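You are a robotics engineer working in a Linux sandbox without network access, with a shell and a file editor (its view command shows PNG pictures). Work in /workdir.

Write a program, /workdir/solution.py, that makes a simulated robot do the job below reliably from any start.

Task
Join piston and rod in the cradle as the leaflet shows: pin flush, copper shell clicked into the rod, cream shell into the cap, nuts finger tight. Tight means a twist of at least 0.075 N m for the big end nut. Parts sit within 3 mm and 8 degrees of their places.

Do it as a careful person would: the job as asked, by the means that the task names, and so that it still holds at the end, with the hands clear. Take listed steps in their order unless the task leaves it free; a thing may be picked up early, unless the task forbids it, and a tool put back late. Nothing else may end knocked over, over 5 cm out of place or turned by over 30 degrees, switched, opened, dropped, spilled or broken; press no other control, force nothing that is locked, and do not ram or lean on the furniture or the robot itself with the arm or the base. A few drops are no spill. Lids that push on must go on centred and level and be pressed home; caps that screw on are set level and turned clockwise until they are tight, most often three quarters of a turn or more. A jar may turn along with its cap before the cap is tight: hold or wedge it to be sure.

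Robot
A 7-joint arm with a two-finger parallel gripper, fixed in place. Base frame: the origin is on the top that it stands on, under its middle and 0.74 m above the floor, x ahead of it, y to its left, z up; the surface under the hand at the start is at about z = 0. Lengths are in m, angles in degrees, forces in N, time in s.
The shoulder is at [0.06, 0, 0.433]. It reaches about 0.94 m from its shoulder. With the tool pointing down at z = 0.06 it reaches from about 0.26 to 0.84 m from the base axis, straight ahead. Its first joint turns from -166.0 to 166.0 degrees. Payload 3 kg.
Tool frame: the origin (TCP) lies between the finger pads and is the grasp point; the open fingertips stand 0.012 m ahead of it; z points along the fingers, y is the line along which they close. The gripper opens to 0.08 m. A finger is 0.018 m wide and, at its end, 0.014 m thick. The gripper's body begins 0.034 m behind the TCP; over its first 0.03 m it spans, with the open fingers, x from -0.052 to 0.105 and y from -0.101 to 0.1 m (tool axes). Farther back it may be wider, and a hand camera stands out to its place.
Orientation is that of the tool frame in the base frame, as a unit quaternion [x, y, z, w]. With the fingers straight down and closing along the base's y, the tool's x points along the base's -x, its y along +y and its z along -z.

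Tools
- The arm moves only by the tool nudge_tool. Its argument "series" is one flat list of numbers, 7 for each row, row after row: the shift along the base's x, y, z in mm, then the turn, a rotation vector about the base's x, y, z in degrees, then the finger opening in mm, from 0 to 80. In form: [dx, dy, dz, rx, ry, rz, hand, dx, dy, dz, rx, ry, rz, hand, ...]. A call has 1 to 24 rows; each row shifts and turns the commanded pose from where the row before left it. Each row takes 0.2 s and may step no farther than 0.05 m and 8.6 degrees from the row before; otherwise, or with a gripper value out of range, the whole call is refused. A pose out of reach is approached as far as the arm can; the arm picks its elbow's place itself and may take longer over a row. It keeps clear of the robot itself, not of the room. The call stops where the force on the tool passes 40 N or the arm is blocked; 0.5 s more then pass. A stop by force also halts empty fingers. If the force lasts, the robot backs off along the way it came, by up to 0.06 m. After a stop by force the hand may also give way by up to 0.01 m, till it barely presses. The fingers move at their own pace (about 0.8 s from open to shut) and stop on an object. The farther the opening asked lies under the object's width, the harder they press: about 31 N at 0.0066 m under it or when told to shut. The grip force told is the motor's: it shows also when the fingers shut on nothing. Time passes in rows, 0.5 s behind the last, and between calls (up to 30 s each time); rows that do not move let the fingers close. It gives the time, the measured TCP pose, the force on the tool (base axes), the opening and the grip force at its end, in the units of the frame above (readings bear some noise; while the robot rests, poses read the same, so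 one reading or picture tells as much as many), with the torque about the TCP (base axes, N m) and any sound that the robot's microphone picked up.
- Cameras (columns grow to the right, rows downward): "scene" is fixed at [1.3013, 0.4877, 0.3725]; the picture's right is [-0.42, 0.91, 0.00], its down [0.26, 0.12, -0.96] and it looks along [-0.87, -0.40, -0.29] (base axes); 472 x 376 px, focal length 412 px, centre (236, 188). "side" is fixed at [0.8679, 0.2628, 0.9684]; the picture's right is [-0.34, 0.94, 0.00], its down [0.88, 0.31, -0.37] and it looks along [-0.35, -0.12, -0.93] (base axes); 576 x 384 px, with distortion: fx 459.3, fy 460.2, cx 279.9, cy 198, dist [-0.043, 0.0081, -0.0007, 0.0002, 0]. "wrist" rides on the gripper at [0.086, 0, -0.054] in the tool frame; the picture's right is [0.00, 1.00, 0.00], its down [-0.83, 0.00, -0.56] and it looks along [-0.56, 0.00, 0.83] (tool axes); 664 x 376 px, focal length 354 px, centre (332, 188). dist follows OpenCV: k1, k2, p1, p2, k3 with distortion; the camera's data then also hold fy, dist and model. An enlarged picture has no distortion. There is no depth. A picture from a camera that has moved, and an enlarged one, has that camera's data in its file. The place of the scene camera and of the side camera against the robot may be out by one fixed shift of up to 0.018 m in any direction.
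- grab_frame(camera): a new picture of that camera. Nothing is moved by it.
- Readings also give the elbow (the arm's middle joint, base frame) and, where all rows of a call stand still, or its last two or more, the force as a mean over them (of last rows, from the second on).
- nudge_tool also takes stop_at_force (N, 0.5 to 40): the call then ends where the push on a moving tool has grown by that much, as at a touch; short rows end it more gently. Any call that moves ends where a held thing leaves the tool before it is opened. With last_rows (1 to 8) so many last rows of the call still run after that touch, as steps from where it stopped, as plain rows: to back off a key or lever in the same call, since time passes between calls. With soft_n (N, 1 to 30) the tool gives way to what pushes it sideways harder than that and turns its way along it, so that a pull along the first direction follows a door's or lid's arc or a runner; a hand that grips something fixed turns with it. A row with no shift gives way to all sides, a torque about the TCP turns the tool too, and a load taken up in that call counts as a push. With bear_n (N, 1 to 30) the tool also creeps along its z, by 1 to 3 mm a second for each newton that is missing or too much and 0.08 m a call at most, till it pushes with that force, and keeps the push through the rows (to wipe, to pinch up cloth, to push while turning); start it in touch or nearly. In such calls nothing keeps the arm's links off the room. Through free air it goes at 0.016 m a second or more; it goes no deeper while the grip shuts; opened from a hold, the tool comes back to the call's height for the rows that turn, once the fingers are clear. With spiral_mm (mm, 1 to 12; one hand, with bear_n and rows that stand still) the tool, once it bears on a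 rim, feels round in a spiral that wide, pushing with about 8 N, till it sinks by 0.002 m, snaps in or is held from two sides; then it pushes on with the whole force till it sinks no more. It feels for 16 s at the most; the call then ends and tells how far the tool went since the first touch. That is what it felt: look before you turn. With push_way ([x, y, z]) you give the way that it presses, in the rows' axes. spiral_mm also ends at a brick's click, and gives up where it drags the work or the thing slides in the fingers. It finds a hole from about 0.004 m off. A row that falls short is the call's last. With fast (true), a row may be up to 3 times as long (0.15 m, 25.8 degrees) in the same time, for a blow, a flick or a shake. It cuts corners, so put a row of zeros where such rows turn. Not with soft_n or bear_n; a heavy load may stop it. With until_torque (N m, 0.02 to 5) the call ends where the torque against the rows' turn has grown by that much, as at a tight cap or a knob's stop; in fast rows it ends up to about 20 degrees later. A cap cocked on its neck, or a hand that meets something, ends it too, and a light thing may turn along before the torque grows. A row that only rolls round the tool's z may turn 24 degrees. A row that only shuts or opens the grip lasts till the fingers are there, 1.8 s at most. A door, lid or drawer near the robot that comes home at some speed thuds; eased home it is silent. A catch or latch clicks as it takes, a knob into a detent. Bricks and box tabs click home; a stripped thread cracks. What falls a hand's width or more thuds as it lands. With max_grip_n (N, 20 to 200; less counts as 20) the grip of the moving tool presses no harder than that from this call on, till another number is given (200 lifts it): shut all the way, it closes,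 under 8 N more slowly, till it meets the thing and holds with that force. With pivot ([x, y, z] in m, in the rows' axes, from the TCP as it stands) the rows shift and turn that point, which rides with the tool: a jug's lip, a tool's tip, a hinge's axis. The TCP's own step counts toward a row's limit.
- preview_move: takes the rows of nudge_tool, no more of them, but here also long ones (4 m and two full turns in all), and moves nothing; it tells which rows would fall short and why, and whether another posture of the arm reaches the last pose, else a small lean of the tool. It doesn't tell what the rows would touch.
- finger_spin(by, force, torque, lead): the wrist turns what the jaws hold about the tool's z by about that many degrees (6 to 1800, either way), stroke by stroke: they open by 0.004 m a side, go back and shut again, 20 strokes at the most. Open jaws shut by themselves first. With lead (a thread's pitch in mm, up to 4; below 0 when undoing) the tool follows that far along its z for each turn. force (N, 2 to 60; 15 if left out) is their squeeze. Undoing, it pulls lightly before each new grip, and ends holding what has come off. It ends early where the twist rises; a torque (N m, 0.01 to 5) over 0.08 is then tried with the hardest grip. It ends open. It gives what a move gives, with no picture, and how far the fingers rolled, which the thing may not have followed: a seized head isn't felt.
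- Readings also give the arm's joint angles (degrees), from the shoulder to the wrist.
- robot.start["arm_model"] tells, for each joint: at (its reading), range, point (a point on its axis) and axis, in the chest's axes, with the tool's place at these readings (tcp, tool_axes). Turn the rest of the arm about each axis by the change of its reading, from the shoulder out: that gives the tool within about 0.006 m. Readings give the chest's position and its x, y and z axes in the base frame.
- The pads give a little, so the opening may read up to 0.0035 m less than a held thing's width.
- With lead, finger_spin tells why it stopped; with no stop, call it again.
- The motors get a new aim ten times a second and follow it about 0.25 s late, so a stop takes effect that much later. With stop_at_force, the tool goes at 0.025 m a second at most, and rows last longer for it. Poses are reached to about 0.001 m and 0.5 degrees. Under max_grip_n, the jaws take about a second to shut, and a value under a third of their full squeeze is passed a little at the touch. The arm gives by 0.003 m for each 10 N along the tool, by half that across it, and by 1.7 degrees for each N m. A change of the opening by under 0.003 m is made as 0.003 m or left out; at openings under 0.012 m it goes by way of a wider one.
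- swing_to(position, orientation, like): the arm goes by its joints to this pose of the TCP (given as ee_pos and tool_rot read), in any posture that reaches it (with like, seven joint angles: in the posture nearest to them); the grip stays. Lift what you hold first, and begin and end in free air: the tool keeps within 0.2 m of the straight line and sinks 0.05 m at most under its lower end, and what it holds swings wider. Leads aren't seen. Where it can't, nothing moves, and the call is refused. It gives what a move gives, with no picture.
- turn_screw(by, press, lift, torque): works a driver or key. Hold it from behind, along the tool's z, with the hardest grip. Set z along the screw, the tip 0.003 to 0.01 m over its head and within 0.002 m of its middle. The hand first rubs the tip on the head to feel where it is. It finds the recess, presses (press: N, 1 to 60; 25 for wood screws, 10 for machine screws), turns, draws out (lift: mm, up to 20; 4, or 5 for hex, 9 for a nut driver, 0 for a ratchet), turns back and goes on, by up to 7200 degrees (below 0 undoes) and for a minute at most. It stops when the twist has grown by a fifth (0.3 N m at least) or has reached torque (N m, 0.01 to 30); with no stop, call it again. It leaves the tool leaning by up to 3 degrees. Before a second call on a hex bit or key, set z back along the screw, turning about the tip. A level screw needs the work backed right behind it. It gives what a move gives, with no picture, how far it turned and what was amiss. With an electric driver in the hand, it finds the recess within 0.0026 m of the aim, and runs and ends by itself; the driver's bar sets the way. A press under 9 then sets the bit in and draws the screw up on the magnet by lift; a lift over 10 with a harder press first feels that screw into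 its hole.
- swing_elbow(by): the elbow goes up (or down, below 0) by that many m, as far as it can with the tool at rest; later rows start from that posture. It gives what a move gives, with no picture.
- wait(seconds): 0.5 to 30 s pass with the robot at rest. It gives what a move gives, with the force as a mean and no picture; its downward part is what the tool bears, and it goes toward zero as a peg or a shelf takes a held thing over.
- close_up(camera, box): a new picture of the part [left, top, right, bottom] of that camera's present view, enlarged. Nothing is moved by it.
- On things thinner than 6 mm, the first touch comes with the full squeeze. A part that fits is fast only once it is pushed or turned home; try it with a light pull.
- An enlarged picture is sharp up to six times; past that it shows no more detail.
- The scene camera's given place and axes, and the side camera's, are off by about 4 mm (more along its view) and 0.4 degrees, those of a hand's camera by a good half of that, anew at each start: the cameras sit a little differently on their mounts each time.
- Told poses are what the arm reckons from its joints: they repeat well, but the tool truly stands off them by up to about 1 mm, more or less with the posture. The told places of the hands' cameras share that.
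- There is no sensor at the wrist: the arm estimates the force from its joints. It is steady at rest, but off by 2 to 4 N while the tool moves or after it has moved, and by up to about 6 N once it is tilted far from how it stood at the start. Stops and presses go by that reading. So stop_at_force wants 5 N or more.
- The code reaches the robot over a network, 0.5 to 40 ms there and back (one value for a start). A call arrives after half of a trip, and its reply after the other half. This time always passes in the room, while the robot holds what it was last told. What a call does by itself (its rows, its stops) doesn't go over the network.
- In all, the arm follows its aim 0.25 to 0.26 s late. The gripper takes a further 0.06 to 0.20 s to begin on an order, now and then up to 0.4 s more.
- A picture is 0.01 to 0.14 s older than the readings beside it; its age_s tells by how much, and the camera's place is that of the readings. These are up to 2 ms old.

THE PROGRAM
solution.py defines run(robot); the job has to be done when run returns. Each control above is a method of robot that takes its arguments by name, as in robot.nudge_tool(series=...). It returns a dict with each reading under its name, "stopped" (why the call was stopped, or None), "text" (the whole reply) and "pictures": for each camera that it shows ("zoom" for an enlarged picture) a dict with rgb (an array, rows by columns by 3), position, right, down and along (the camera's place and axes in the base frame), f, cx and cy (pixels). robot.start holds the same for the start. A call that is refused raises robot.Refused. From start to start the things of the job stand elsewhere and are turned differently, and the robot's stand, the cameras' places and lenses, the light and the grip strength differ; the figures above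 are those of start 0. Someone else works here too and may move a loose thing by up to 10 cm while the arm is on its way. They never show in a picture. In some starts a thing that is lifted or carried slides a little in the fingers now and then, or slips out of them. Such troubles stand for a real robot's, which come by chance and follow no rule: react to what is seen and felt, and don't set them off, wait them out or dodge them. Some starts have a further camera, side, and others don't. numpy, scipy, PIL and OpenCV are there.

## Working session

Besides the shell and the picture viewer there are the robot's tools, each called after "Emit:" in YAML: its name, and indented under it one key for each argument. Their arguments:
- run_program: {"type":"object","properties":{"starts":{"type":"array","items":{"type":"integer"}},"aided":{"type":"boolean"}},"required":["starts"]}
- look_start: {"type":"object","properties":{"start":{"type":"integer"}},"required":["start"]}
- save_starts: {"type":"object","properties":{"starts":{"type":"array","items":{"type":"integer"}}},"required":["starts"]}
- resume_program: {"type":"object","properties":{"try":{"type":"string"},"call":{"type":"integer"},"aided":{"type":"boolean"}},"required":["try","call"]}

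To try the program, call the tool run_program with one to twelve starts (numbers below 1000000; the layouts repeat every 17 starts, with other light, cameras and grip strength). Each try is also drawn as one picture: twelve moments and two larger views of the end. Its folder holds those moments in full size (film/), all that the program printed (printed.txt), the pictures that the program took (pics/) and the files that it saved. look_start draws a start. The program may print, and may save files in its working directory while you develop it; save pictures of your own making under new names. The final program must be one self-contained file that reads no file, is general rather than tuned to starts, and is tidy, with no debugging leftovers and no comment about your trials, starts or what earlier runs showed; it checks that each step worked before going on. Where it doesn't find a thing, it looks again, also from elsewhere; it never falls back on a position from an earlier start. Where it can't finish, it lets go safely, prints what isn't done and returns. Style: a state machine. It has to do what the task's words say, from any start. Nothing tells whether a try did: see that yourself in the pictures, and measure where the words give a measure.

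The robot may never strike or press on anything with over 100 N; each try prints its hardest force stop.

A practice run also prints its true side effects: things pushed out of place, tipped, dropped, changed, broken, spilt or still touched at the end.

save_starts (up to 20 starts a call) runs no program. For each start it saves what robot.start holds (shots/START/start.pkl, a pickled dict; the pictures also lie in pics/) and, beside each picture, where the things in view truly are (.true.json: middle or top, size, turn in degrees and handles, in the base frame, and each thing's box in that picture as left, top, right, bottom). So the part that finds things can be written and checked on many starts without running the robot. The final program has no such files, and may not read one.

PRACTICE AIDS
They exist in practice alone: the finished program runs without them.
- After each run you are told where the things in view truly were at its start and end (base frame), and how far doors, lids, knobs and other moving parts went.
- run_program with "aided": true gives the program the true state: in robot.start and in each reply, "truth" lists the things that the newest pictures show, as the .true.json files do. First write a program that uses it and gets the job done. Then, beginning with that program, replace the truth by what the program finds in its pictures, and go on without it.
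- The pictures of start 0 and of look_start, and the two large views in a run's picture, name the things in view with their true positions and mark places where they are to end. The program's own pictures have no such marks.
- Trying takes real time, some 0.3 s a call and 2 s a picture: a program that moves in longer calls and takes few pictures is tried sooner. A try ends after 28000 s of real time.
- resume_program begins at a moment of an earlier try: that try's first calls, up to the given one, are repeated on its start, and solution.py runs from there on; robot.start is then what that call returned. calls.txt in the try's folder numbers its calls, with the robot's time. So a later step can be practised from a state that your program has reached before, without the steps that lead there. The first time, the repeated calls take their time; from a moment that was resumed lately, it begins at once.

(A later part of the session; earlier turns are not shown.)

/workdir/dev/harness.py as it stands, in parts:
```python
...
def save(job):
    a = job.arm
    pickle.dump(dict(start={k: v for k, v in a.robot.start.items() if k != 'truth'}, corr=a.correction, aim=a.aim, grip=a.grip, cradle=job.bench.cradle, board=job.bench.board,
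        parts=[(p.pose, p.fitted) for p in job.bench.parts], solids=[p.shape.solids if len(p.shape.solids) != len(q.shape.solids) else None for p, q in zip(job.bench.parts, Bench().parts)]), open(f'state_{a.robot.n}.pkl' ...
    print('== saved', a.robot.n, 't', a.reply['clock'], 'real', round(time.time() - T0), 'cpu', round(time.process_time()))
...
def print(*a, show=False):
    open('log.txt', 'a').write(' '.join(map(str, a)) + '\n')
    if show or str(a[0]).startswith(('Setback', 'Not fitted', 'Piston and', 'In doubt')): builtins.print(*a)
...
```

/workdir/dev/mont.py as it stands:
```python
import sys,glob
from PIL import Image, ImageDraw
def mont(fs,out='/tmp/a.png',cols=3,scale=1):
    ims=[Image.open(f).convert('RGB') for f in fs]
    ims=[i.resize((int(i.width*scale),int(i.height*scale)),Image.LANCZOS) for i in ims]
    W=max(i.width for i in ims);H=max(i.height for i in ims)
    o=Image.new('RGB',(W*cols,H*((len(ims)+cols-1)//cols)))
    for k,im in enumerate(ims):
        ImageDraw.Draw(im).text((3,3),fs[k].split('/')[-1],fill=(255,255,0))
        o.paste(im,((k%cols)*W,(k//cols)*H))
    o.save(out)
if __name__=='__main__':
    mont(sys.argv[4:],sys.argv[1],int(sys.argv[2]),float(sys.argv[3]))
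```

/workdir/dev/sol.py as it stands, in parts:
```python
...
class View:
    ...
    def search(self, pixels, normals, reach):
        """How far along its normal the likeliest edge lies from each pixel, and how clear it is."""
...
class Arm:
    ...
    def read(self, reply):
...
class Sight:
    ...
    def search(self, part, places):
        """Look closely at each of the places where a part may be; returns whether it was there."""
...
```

```bash
cd /workdir && n=$(grep -n "not on its stud" runs/052_start1026/log.txt | head -1 | cut -d: -f1); sed -n "$((n-22)),$((n+30))p" runs/052_start1026/log.txt | grep -v "leaflet fit" | cut -c1-300; echo ======; n=$(grep -n "held up" runs/052_start1021/log.txt | head -1 | cut -d: -f1); sed -n "$((n-30)),$((n+14))p" runs/052_start1021/log.txt | grep -v "leaflet fit" | cut -c1-300
```

```text
== saved 1065 t 1573.6 real 1914 cpu 317
  track second nut [1099, 1101] 0.88/344 moved [-0.   -0.    0.01] [ 0.01 -0.01  0.02] sway [-0.08 -0.02 -0.11]
  track second nut [1099, 1101] 0.88/346 moved [-0.  0. -0.] [-0.   -0.02 -0.01] sway [-0.08 -0.02 -0.12]
  measure second nut [1099, 1101] 0.87/345 [167.93  -3.04  18.78] up [-0. -0. -1.] moved [-0.05 -0.46  2.85]
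== saved 1101 t 1600.8 real 1951 cpu 326
  track rod [1103, 1106] 0.72/131 moved [-0.07 -0.27 -0.15] [ 0.15  0.11 -0.3 ] sway [-0.28 -0.1   0.07]
  track second nut [1109, 1112] 0.90/358 moved [ 0.   -0.01 -0.01] [ 0.01 -0.   -0.01] sway [-0.08  0.2   0.07]
  track second nut [1109, 1112] 0.90/358 moved [-0. -0. -0.] [ 0. -0. -0.] sway [-0.08  0.2   0.07]
  measure second nut [1109, 1112] 0.89/357 [168.07  -3.32  18.82] up [-0.  0. -1.] moved [ 0.29 -0.1   0.04]
plan RunNut second nut cost 2.1 w13 skew (0, 0, 0) tilt -0 > 7 [  38.   47.    2.  107.   -3.   26. -140.] [  38.    2.    1.  147.  -14.   31. -113.]
  track second nut [1116] 0.92/181 moved [ 0.01 -0.16  0.26] [ 0.02 -0.03 -0.01] sway [ 0. -0.  0.]
  track second nut [1136] 0.79/101 moved [-0.16 -0.68  0.09] [ 0.19 -0.26  0.02] sway [-0.03 -0.23  0.03]
  track second nut [1138] 0.65/70 moved [-0.06 -0.12  0.15] [ 0.05 -0.08  0.01] sway [-0.18 -0.17  0.11]
push second nut 2.55 0.2
 #1141 finger_spin  {'by': 1080.0, 'force': 20, 'lead': 1.25, 'torque': 0.15} [421.4 271.1 223.3] F [-1.0, -0.6, 2.2] T [-0.07, -0.16, 0.1] o0.0/0.1  the grip shut on nothing ['heard: thud, thud', 'fingers rolled: 210.0', 'strokes: 2', 'stopped: the grip shut on nothing']
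spin 1080 [ 0.12 -1.18 18.2 ] 180 -80
  track second nut [1146] 0.22/-40 moved [-2.61  1.35  2.72] [-171.71   53.9    -0.09] sway [-0.08 -0.23 -0.06]
Setback: the second nut is not on its stud.
  cradle fit 1151 0.92/230 [0.73 0.07]
  cradle fit 1151 0.92/229 [0.77 0.09]
== saved 1151 t 1682.4 real 2036 cpu 333
  track second nut [1220, 1224] 0.89/366 moved [ 0.01  0.   -0.  ] [ 0.   -0.01 -0.01] sway [-0.08  0.02 -0.08]
  track second nut [1220, 1224] 0.89/366 moved [ 0.  0. -0.] [-0.  0.  0.] sway [-0.08  0.02 -0.08]
  measure second nut [1220, 1224] 0.89/366 [-157.01   40.59   18.55] up [0. 0. 1.] moved [1.18 0.42 2.45]
== saved 1224 t 1754.0 real 2116 cpu 357
Setback: the arm cannot get to a place to look from.
  cradle fit 1240 0.90/231 [0.94 0.02]
  cradle fit 1240 0.90/231 [0.95 0.01]
== saved 1240 t 1801.4 real 2177 cpu 389
  track rod [1242, 1245] 0.66/141 moved [0.1  0.61 0.33] [ 0.26 -0.21  0.37] sway [-0.18  0.04  0.05]
  track second nut [1248, 1251] 0.92/398 moved [-0.    0.02 -0.02] [-0.07 -0.07 -0.04] sway [0.02 0.08 0.13]
  track second nut [1248, 1251] 0.92/398 moved [ 0. -0. -0.] [ 0.  0. -0.] sway [0.02 0.07 0.13]
  measure second nut [1248, 1251] 0.92/397 [-157.03   40.36   18.51] up [-0. -0. -1.] moved [ 0.15 -0.18 -0.05]
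plan RunNut second nut cost 2.7 w13 skew (0, 0, 0) tilt 0 > 7 [  -5.   33.   26.  154. -105.   14.  -64.] [ 38.   2.   0. 147. -14.  31. -54.]
  track second nut [1259] 0.89/169 moved [0.14 0.24 0.09] [ 0.03  0.01 -0.01] sway [ 0. -0.  0.]
 #1266 swing_to   [319.8 175.6 123.8] F [-1.5, -0.8, 0.4] T [-0.22, -0.2, 0.09] o0.0/29.2 [-8, 18, 28, 161, -60, 12, -109] the held thing left the tool; the commanded pose is now the measured one ['stopped: the held thing left the tool; the commanded pose is now the measured one']
Setback: the second nut has slipped out of the fingers.
  cradle fit 1272 0.89/227 [1.07 0.04]
  cradle fit 1272 0.90/228 [1.08 0.04]
== saved 1272 t 1851.6 real 2226 cpu 400
== saved 1274 t 1854.6 real 2229 cpu 401
  track second nut [1311, 1316] 0.83/307 moved [-0.    0.02  0.  ] [-0.01 -0.01  0.02] sway [-0.23  0.12  0.01]
======
  measure cream shell [982, 985] 0.84/437 [-140.38   70.24   31.11] up [ 0. -0.  1.] moved [-0.44 -0.1   8.35]
== saved 985 t 1320.2 real 1562 cpu 295
  measure failed the cap is not where it seemed to be 990 [175.    12.76  27.19]
Setback: the cap is not where it seemed to be.
  cradle fit 995 0.90/234 [0.9 0. ]
  cradle fit 995 0.90/234 [0.91 0.  ]
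== saved 995 t 1339.8 real 1581 cpu 299
== saved 997 t 1342.8 real 1585 cpu 300
  track cap [1051, 1057] 0.82/248 moved [-0.02 -0.    0.01] [ 0.    0.03 -0.  ] sway [ 0.19 -0.39 -0.05]
  track cap [1051, 1057] 0.82/248 moved [-0. -0.  0.] [-0.    0.01 -0.  ] sway [ 0.19 -0.39 -0.05]
  measure cap [1051, 1057] 0.79/236 [-140.19   69.96   27.2 ] up [-0. -0. -1.] moved [ 0.3  -0.35  0.41]
== saved 1057 t 1397.4 real 1651 cpu 314
  track cap [1059, 1068] 0.81/238 moved [0.   0.   0.02] [ 0.01 -0.12  0.  ] sway [-0.08  0.3   0.06]
  track cap [1059, 1068] 0.81/239 moved [-0.  0.  0.] [-0.01 -0.03  0.  ] sway [-0.08  0.29  0.06]
  measure cap [1059, 1068] 0.80/226 [-140.08   70.14   26.93] up [-0. -0. -1.] moved [-0.06  0.21 -0.28]
  track cream shell [1070, 1076] 0.83/408 moved [-0.02 -0.06 -0.1 ] [ 0.1   0.04 -0.16] sway [0.38 0.13 0.09]
inspect cream shell [-0.01 -0.08 -0.1 ] [ 0.1   0.04 -0.16]
plan LayDown cream shell cost 4.5 w19.6 skew (0, 0, 0) tilt 20 > 20 [ 81.  29. -13. 148.  44.  27.  -4.] [53. 57. -0. 84. -3. 59. -5.]
  track cream shell [1079] 0.96/199 moved [-0.06  0.15  0.06] [-0.03  0.02  0.04] sway [-0. -0. -0.]
  track cream shell [1108] 0.87/71 moved [-2.31 10.62 -1.82] [24.83 -0.06 -0.02] sway [ 0.1  -0.07 -0.04]
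 #1111 nudge_tool [ 0.   0.  -8.3  0.   0.   0. ] g0 {'stop_at_force': 5} [445.5 487.9  38.2] F [-0.6, 0.1, 0.8] T [-0.11, -0.24, -0.39] o19.4/31.7  stopped in row 4: FORCE's line, as far along as the tool got 
push cream shell 5.74 2.4
 #1113 nudge_tool [14.19 24.43 28.32  0.    0.    0.  ] g30  [445.5 487.9  38.2] F [-1.2, 0.6, 1.5] T [-0.12, -0.24, -0.38] o29.4/0.1   ['out of reach, approached as far as the arm can: row 1 (row 1: the arm is stretched; short by 0.02 m and 0.0 degrees)']
 #1114 nudge_tool [14.94 26.04 28.32 -2.08  1.15  0.18] g30  [445.4 488.4  39.6] F [-2.3, 0.4, 1.6] T [-0.2, -0.42, -0.3] o29.4/0.0   ['out of reach, approached as far as the arm can: row 1 (row 1: the arm is stretched; short by 0.013 m and 1.0 degrees)']
Setback: the arm was held up: None.
 #1116 nudge_tool [ 8.55 14.58 18.42  0.    0.    0.  ] g35 {'stop_at_force': 8} [445.3 489.5  42.6] F [-2.5, 1.8, 0.7] T [-0.25, -0.37, -0.24] o35.4/0.1   ['out of reach, approached as far as the arm can: row 2 (row 2: the arm is stretched; short by 0.005 m and 0.0 degrees)']
  cradle fit 1120 0.95/242 [0.11 0.06]
  cradle fit 1120 0.95/242 [0.11 0.06]
== saved 1120 t 1475.8 real 1749 cpu 324
  measure failed the cap is not where it seemed to be 1123 [-140.08   70.14   26.93]
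Setback: the cap is not where it seemed to be.
  cradle fit 1129 0.95/223 [0.21 0.15]
  cradle fit 1129 0.95/223 [0.21 0.15]
== saved 1129 t 1489.3 real 1760 cpu 327
```

```bash
cd /workdir/dev && cat > t_nutstat.py <<'EOF'
import glob,re,numpy as np
rows=[]
for f in sorted(glob.glob('/workdir/runs/0[345][0-9]_*/log.txt')):
    L=open(f).read().splitlines(); name=f.split('/')[-2]
    for i,l in enumerate(L):
        if 'finger_spin' in l and "'by': 1080.0" in l:
            j=i
            while not L[j].startswith('plan'): j-=1
            seg=L[j:i]; pushes=[float(x.split()[3]) for x in seg if x.startswith('push')]
            stops=sum('stopped in row' in x for x in seg)
            at=np.array(re.search(r'\[(.*?)\]',L[i+1]).group(1).split(),float)
            nxt=next((x for x in L[i+2:i+8] if x.startswith(('nut at','Setback'))),'')
            rolled=re.search(r'rolled: ([\d.]+)',l).group(1); strokes=re.search(r'strokes: (\d+)',l).group(1)
            F=re.search(r'F (\[.*?\])',l).group(1)
            tr=[x for x in seg if x.startswith('  track')][-1]
            rows.append((name,seg[0].split()[2],pushes,stops,at,rolled,strokes,nxt,F,re.sub(r'.*\] (0\.\d\d)',r'\1',tr,1)))
print(len(rows))
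P=np.array([r[2][-1] for r in rows]); print('last push',np.percentile(P,[0,5,25,50,75,95,100]),'retries',sum(len(r[2])>1 for r in rows),'stops',sum(r[3]>0 for r in rows))
for w in ('first','second'):
    A=np.array([r[4] for r in rows if r[1]==w and r[7].startswith('nut')]); print(w,len(A),A.mean(0).round(2),A.std(0).round(2))
    A=np.array([re.search(r'\[(.*?)\]',r[7]).group(1).split() for r in rows if r[1]==w and r[7].startswith('nut')],float); print('  nut',A.mean(0).round(2),A.std(0).round(2),np.sort(A[:,2])[-8:])
    print('  push',np.histogram([r[2][-1] for r in rows if r[1]==w],np.arange(0,3.1,.25))[0])
for r in rows:
    if len(r[2])>1 or not r[7].startswith('nut') or float(r[5])<1000 or r[2][-1]>2.4: print(*r)
EOF
python t_nutstat.py
```

```text
209/workdir/dev/t_nutstat.py:16: DeprecationWarning: 'count' is passed as positional argument
  rows.append((name,seg[0].split()[2],pushes,stops,at,rolled,strokes,nxt,F,re.sub(r'.*\] (0\.\d\d)',r'\1',tr,1)))
Traceback (most recent call last):
  File "/workdir/dev/t_nutstat.py", line 18, in <module>
    P=np.array([r[2][-1] for r in rows]); print('last push',np.percentile(P,[0,5,25,50,75,95,100]),'retries',sum(len(r[2])>1 for r in rows),'stops',sum(r[3]>0 for r in rows))
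                ~~~~^^^^
IndexError: list index out of range
```

```bash
cd /workdir/dev && sed -i 's/if x.startswith(.push.)\]$/if x.startswith("push")] or [-1]/; s/,tr,1)/,tr,count=1)/' t_nutstat.py && python t_nutstat.py
```

```text
209
last push [-1.   -1.    1.14  1.32  1.59  2.11  2.7 ] retries 6 stops 120
first 104 [ 0.   -0.32 17.59] [0.65 0.63 1.02]
  nut [ 0.29 -0.09  3.06] [0.56 0.52 1.49] [4.48 4.51 4.62 4.67 4.78 4.81 4.81 4.82]
  push [ 0  0  0  8 19 35 21  8  2  0  0  0]
second 102 [-0.35 -0.32 17.14] [0.78 0.65 1.16]
  nut [-0.07 -0.31  3.01] [0.52 0.5  1.64] [4.76 4.8  4.83 4.83 4.97 5.1  5.16 5.28]
  push [ 0  0  0  5 27 30 18  5  3  0  7  0]
030_start421 first [-1] 0 [ 0.1  -0.29 17.84] 960.0 6 nut at [-0.   -0.11  4.82] 150.28661751240563 0.8613569321533924 [-0.5, -1.4, -0.2] 0.80/105 moved [ 0.56 -0.12  0.52] [ 0.01  0.17 -0.06] sway [-0.16 -0.17 -0.1 ]
031_start515 second [1.72] 1 [ 0.39 -2.01 16.27] 969.0 8 nut at [-0.39 -1.12  5.1 ] 17.8 [-1.2, -0.7, -0.1] 0.76/94 moved [0.5  0.3  0.39] [-0.07  0.15  0.01] sway [-0.13 -0.11  0.01]
031_start519 first [1.72] 1 [-0.2  -1.29 17.3 ] 920.0 6 nut at [ 0.14 -0.71  4.47] 129.8 [1.1, 1.5, -0.6] 0.78/99 moved [0.28 0.28 0.01] [-0.24  0.11  0.03] sway [-0.15 -0.08  0.01]
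035_start516 second [2.69] 0 [ 0.09 -0.15 16.78] 1080.0 7 nut at [ 1.19 -0.05  5.28] 29.3 [-0.6, -0.6, -1.4] 0.67/73 moved [ 0.28 -0.17  0.18] [0.01 0.15 0.01] sway [0.01 0.07 0.04]
035_start516 second [2.69] 0 [ 0.16 -0.08 15.68] 1080.0 7 nut at [ 0.99 -0.27  0.24] 88.5 [0.8, 0.2, -2.2] 0.84/167 moved [0.1  0.22 3.18] [0.33 0.09 0.7 ] sway [-0.14 -0.18  0.18]
037_start621 second [3.03, 1.71] 2 [-1.43 -1.3  20.95] 1080.0 7 nut at [-0.13 -0.52  3.38] 89.8 [-2.2, 1.4, 0.4] 0.80/105 moved [ 0.36 -0.56  0.34] [ 3.53  2.24 -0.04] sway [-0.13 -0.18 -0.02]
039_start625 second [2.62] 1 [-0.48 -1.69 20.6 ] 1010.0 7 nut at [-0.35 -0.8   3.98] 100.0 [-0.8, -0.3, 0.7] 0.77/98 moved [-0.18 -0.06 -0.03] [ 0.06  0.07 -0.04] sway [-0.01 -0.01  0.  ]
040_start408 second [2.7] 1 [-0.18 -0.87 20.54] 1080.0 7 nut at [-0.06 -0.34  4.83] -30.5 [-1.7, 0.8, 0.5] 0.70/82 moved [ 0.25 -0.2   1.33] [-0.19 -0.03 -0.02] sway [0.1  0.01 0.06]
040_start408 second [2.7] 1 [-0.81 -0.8  16.31] 1080.0 7 nut at [-0.29 -0.94  0.27] 88.9 [-0.5, 1.7, 0.1] 0.84/165 moved [-0.36 -0.13  3.86] [ 0.15 -0.01  0.57] sway [0.13 0.36 0.14]
041_start730 second [3.42, 1.18] 1 [-0.99 -0.72 17.58] 1040.0 7 nut at [-0.78 -0.06  3.96] 129.6 [0.3, 1.1, 0.8] 0.74/90 moved [0.43 0.17 0.26] [0.09 0.24 0.  ] sway [0.12 0.31 0.17]
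050_start1 second [2.57] 1 [ 0.09 -0.44 18.04] 1080.0 7 nut at [-0.43  0.67  3.28] 90.0 [0.3, 0.4, -2.3] 0.70/81 moved [-0.23 -0.    0.38] [ 0.05 -0.18 -0.01] sway [-0.02 -0.01  0.02]
050_start12 second [1.65] 1 [-2.47  1.13 22.68] 150.0 2 Setback: the second nut is not on its stud. [-1.1, -1.8, 0.1] 0.67/74 moved [-0.53  0.03 -0.14] [-0.04  0.35 -0.01] sway [-0.16 -0.02  0.08]
050_start13 second [3.4, 1.67] 1 [-0.4  -0.22 18.56] 1010.0 7 nut at [-0.17 -0.61  4.76] 97.4 [2.1, -1.5, 0.2] 0.83/113 moved [-0.33 -0.77 -0.25] [-0.11 -0.    0.03] sway [-0.12 -0.02 -0.05]
050_start13 second [3.4, 1.67] 1 [ 1.000e-02 -2.900e-01  1.613e+01] 1080.0 7 nut at [-0.06 -0.92  0.14] 96.7 [1.0, -0.5, -0.4] 0.77/145 moved [ 0.4  -0.04  2.79] [ 0.01 -0.31 -7.31] sway [-0.06  0.08  0.11]
050_start8 second [3.07, 1.47] 1 [-0.06 -0.63 17.01] 1080.0 7 nut at [-0.33 -0.34  3.59] 90.0 [-1.0, -2.4, 0.9] 0.74/92 moved [-0.   -0.03 -0.12] [-0.01 -0.08  0.03] sway [0.14 0.08 0.09]
052_start1026 second [2.55] 0 [ 0.12 -1.18 18.2 ] 210.0 2 Setback: the second nut is not on its stud. [-1.0, -0.6, 2.2] 0.65/70 moved [-0.06 -0.12  0.15] [ 0.05 -0.08  0.01] sway [-0.18 -0.17  0.11]
052_start1027 second [3.36, 1.16] 2 [-1.25 -1.18 19.87] 340.0 3 Setback: the second nut is not on its stud. [0.2, -0.2, 0.1] 0.63/65 moved [0.13 0.13 0.24] [-3.35 -1.88 -0.  ] sway [-0.24 -0.19 -0.02]
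```

```bash
cd /workdir/dev && cat pic.py; ls ../runs/052_start1027/ov_06[45]* ../runs/052_start1026/ov_11[34]*; grep -n -B8 -A3 "not on its stud" ../runs/050_start12/log.txt | cut -c1-260; python - <<'EOF'
from PIL import Image
import numpy as np
fs=['052_start1027/ov_0646','052_start1027/ov_0650','052_start1027/ov_0657','052_start1026/ov_1136','052_start1026/ov_1138','052_start1026/ov_1146']
ims=[np.uint8(255*(np.array(Image.open(f'/workdir/runs/{f}.jpg'))/255)**0.65) for f in fs]
Image.fromarray(np.vstack([np.hstack([ims[k],ims[k+3]]) for k in range(3)])).save('/tmp/m.png')
EOF
```

```text
"""pic.py cols scale run:call,call ... -> /tmp/m.png"""
import subprocess, os, sys, glob
os.system('rm -f /tmp/m.png')
def files(name):
    d='/workdir/runs/'+name
    calls=[int(l.split()[0]) for l in open(d+'/calls.txt') if l.split()[-1] in ('close_up','grab_frame')]
    return dict(zip(calls,sorted((f for f in glob.glob(d+'/pics/*.png') if '/000_' not in f),key=lambda f:int(f.split('/')[-1].split('_')[0]))))
fs=[files(a.split(':')[0])[int(n)] for a in sys.argv[3:] for n in a.split(':')[1].split(',')]
subprocess.run(['python3','/workdir/dev/mont.py','/tmp/m.png',sys.argv[1],sys.argv[2],*fs])
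../runs/052_start1026/ov_1136.jpg
../runs/052_start1026/ov_1138.jpg
../runs/052_start1026/ov_1146.jpg
../runs/052_start1027/ov_0644.jpg
../runs/052_start1027/ov_0646.jpg
../runs/052_start1027/ov_0650.jpg
../runs/052_start1027/ov_0657.jpg
364-  track second nut [1174] 0.89/169 moved [ 0.1   0.12 -0.14] [-0.03  0.11 -0.02] sway [-0.  0.  0.]
365-  track second nut [1190] 0.67/75 moved [-0.24 -0.11  0.07] [-0.1   0.04 -0.03] sway [0.09 0.01 0.  ]
366-  track second nut [1193] 0.67/74 moved [-0.53  0.03 -0.14] [-0.04  0.35 -0.01] sway [-0.16 -0.02  0.08]
367- #1195 nudge_tool [ 0.58 -0.64 -6.44  0.    0.    0.  ] g0 {'stop_at_force': 6} [419.7 271.8 227.1] F [1.2, 0.8, -4.0] T [-0.29, -0.07, 0.33] o12.0/39.1  stopped in row 3: FORCE's line, as far along as the tool got 
368-push second nut 1.65 0.4
369- #1196 finger_spin  {'by': 1080.0, 'force': 20, 'lead': 1.25, 'torque': 0.15} [417.3 271.7 227.7] F [-1.1, -1.8, 0.1] T [0.0, -0.06, 0.3] o0.0/0.1  the grip shut on nothing ['heard: thud', 'fingers rolled: 150.0', 'strokes: 2', 'stopped: the grip shut on n
370-spin 1080 [-2.47  1.13 22.68] -180 -79
371-  track second nut [1200] 0.22/-42 moved [ 2.13 -0.93 -8.65] [ -0.23   0.72 141.07] sway [0.05 0.1  0.01]
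372:Setback: the second nut is not on its stud.
373-  cradle fit 1205 0.91/226 [0.35 0.08]
374-  cradle fit 1205 0.91/226 [0.35 0.08]
375-== saved 1205 t 1854.9 real 2334 cpu 444
```

View /tmp/m.png

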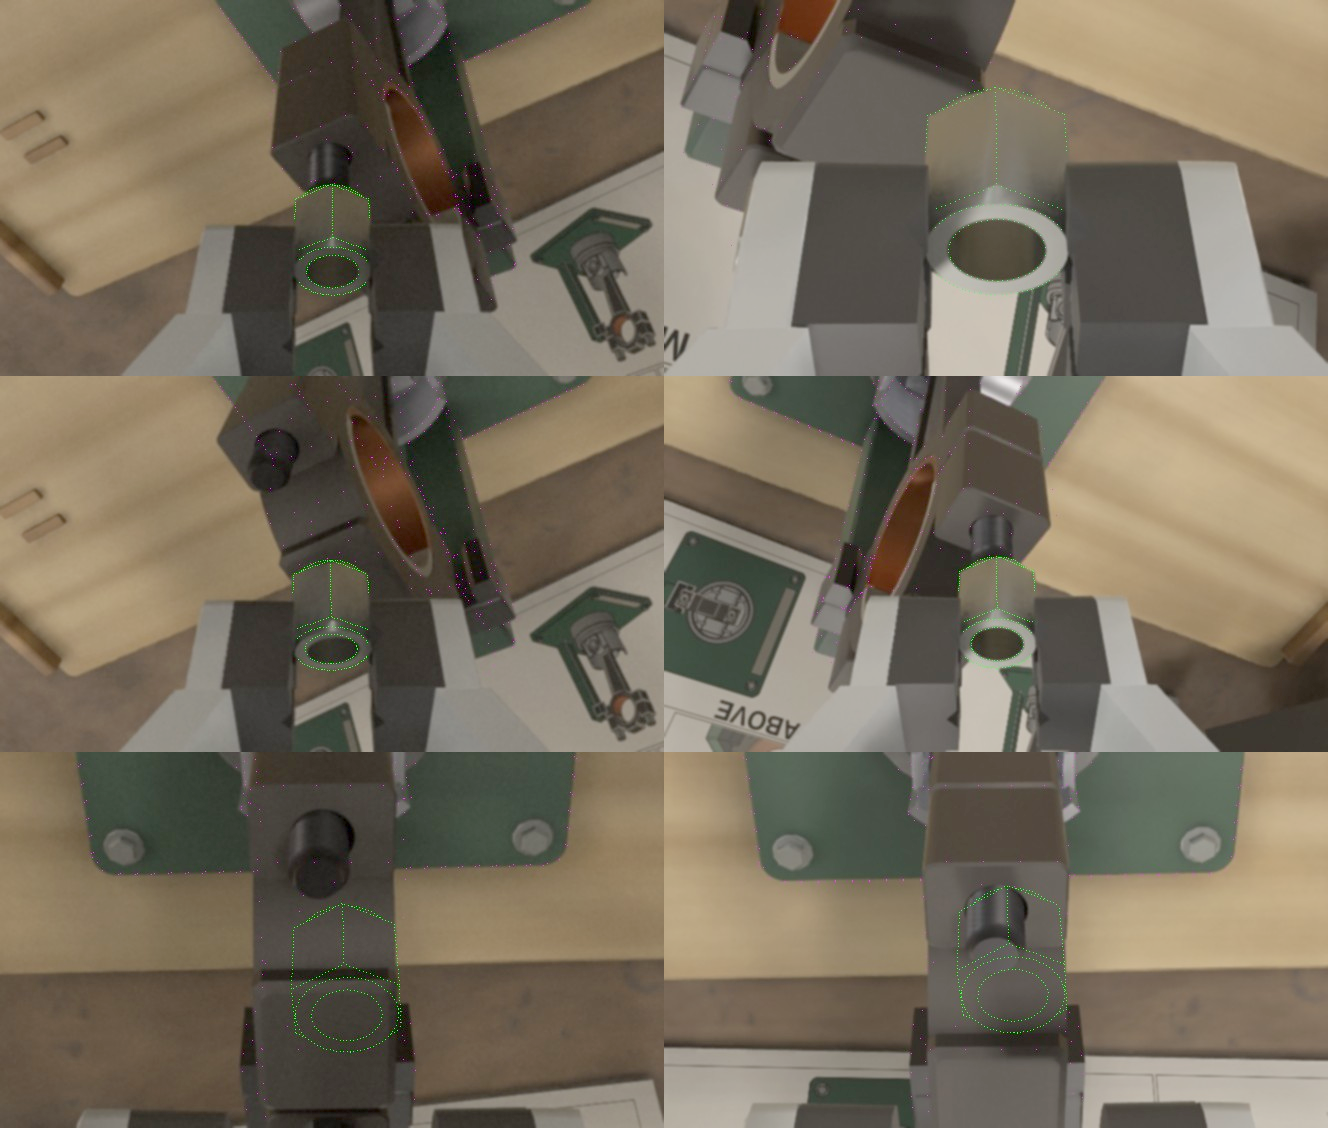

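```bash
cd /workdir/dev && sed -n 640,660p ../runs/052_start1027/calls.txt | cut -c1-250; ls ../runs/052_start1027 | grep -v "^ov_\|^state" ; cat t7.py | head -30; ls -d ../runs/0[345]*/pics | wc -l
```

```text
640 1053.7 s swing_to
641 1054.6 s swing_to
642 1055.5 s swing_to
643 1056.3 s swing_to
644 1056.4 s close_up
645 1057.6 s nudge_tool
646 1057.6 s close_up
647 1058.7 s nudge_tool
648 1059.9 s nudge_tool
649 1060.7 s nudge_tool
650 1060.7 s close_up
651 1061.8 s nudge_tool
652 1063.2 s nudge_tool
653 1093.3 s finger_spin
654 1094.2 s nudge_tool
655 1095.5 s swing_to
656 1096.4 s nudge_tool
657 1096.4 s close_up
658 1097.6 s nudge_tool
659 1099.1 s nudge_tool
660 1102.3 s nudge_tool
calls.txt
film
film.png
log.txt
pics
printed.txt
solution.py
from sol import *
import pickle,time,json
from PIL import Image
np.set_printoptions(precision=3,suppress=True,linewidth=200)
def load(p):
    d=json.load(open(p[:-4]+'.json')); d['rgb']=np.array(Image.open(p).convert('RGB')); return d
def draw(view,things,scale=1):
    im=cv2.resize(view.rgb,None,fx=scale,fy=scale,interpolation=cv2.INTER_CUBIC).copy()
    for k,(shape,T) in enumerate(things):
        pts,_=view.visible(shape,T,things[:k]+things[k+1:],count=700)
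        for x,y in (view.project(apply(T,pts))+.5)*scale-.5:
            im[int(round(y)),int(round(x))]=(255,0,255) if k else (0,255,0)
    return im
if __name__=='__main__':
    import lay
    for i in range(17):
        s=pickle.load(open(f'/workdir/shots/{i}/start.pkl','rb'))
        out=[]
        for c in ('wrist','scene','side'):
            v=View(s['pictures'][c]); out.append((c,[(p[:2]-lay.CR[i][:2]).round(3).tolist() for p in green_patches(v)]))
        print(i,out)
132
```

```bash
cd /workdir; ls; wc -l src/*.py
```

```text
build.sh
dev
pics
runs
shots
solution.py
src
start0
   252 src/a_geometry.py
    87 src/b_models.py
   290 src/c_vision.py
   317 src/d_arm.py
   220 src/e_bench.py
   263 src/f_sight.py
   223 src/g_hand.py
   521 src/h_steps.py
   151 src/i_job.py
  2324 total
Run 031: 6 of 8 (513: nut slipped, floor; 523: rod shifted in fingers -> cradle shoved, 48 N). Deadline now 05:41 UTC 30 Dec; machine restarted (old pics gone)
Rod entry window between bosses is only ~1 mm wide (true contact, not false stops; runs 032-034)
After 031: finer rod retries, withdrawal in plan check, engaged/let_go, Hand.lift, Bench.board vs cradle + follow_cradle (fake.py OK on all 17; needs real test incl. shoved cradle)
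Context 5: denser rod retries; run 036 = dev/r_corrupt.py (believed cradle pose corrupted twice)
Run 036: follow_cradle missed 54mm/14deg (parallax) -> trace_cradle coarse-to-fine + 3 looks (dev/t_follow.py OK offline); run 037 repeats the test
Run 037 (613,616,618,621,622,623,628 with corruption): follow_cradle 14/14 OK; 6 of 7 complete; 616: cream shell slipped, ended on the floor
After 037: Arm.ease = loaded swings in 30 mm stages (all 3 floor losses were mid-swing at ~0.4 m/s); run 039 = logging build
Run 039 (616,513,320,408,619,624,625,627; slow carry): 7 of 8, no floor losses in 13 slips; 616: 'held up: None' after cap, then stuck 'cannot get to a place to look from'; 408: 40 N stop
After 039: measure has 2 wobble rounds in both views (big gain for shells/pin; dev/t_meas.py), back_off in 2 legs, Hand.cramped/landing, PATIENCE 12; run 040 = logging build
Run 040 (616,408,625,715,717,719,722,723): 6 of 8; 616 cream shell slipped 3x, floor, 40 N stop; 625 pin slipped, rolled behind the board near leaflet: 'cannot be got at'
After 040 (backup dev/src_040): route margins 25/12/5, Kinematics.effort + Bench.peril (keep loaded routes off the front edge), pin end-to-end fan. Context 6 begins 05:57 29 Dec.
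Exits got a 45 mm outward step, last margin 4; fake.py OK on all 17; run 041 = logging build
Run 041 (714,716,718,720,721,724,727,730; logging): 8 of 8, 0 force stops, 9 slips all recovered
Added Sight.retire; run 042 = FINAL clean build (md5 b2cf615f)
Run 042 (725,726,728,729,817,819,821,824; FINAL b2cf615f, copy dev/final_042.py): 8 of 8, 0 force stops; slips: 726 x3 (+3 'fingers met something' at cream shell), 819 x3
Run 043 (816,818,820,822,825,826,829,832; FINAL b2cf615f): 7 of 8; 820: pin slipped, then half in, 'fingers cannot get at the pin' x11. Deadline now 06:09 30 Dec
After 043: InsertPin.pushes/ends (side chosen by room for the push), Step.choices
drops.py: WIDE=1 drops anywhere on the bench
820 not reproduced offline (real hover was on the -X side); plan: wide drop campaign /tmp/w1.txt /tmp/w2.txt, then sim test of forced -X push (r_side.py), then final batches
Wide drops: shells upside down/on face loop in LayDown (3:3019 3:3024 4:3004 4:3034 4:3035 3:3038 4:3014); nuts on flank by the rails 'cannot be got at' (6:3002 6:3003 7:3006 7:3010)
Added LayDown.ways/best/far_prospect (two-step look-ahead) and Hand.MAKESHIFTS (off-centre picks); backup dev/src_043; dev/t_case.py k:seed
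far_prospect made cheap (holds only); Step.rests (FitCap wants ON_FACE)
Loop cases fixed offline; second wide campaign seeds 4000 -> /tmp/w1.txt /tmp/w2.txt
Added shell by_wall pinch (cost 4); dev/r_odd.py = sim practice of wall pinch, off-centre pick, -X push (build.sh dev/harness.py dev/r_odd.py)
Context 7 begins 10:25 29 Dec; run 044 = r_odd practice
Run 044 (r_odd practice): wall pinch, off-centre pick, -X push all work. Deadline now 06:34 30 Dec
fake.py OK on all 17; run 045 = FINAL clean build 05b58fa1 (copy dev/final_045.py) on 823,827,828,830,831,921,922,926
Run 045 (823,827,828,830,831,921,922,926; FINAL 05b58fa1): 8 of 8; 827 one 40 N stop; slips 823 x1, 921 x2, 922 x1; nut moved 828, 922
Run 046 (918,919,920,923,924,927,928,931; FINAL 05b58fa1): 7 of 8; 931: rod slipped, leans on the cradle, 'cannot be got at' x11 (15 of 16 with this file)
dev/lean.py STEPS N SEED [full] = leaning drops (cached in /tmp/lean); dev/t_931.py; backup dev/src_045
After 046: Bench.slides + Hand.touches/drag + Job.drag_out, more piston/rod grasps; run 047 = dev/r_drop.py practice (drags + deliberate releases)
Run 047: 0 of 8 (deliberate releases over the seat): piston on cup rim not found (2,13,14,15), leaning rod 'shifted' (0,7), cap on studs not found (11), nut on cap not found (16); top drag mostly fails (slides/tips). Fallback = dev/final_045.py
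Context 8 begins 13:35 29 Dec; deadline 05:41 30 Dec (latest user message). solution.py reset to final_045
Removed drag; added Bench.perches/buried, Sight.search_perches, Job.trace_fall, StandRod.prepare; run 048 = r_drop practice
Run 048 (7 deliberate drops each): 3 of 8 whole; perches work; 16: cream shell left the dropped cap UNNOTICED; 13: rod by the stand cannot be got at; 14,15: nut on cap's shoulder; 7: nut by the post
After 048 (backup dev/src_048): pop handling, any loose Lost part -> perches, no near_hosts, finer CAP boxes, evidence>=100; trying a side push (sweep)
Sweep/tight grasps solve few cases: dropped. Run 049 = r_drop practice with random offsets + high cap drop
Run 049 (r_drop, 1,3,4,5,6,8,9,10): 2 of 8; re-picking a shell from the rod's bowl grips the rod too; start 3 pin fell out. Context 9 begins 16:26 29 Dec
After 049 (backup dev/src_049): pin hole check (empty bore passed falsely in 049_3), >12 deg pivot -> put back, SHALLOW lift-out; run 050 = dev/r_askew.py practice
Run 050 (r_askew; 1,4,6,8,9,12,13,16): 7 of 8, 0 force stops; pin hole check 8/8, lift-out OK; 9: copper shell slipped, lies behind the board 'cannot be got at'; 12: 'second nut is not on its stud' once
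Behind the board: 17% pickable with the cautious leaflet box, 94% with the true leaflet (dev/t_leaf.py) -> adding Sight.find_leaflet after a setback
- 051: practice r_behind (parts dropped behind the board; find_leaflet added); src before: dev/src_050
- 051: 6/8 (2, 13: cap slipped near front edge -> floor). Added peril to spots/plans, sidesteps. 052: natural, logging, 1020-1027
```

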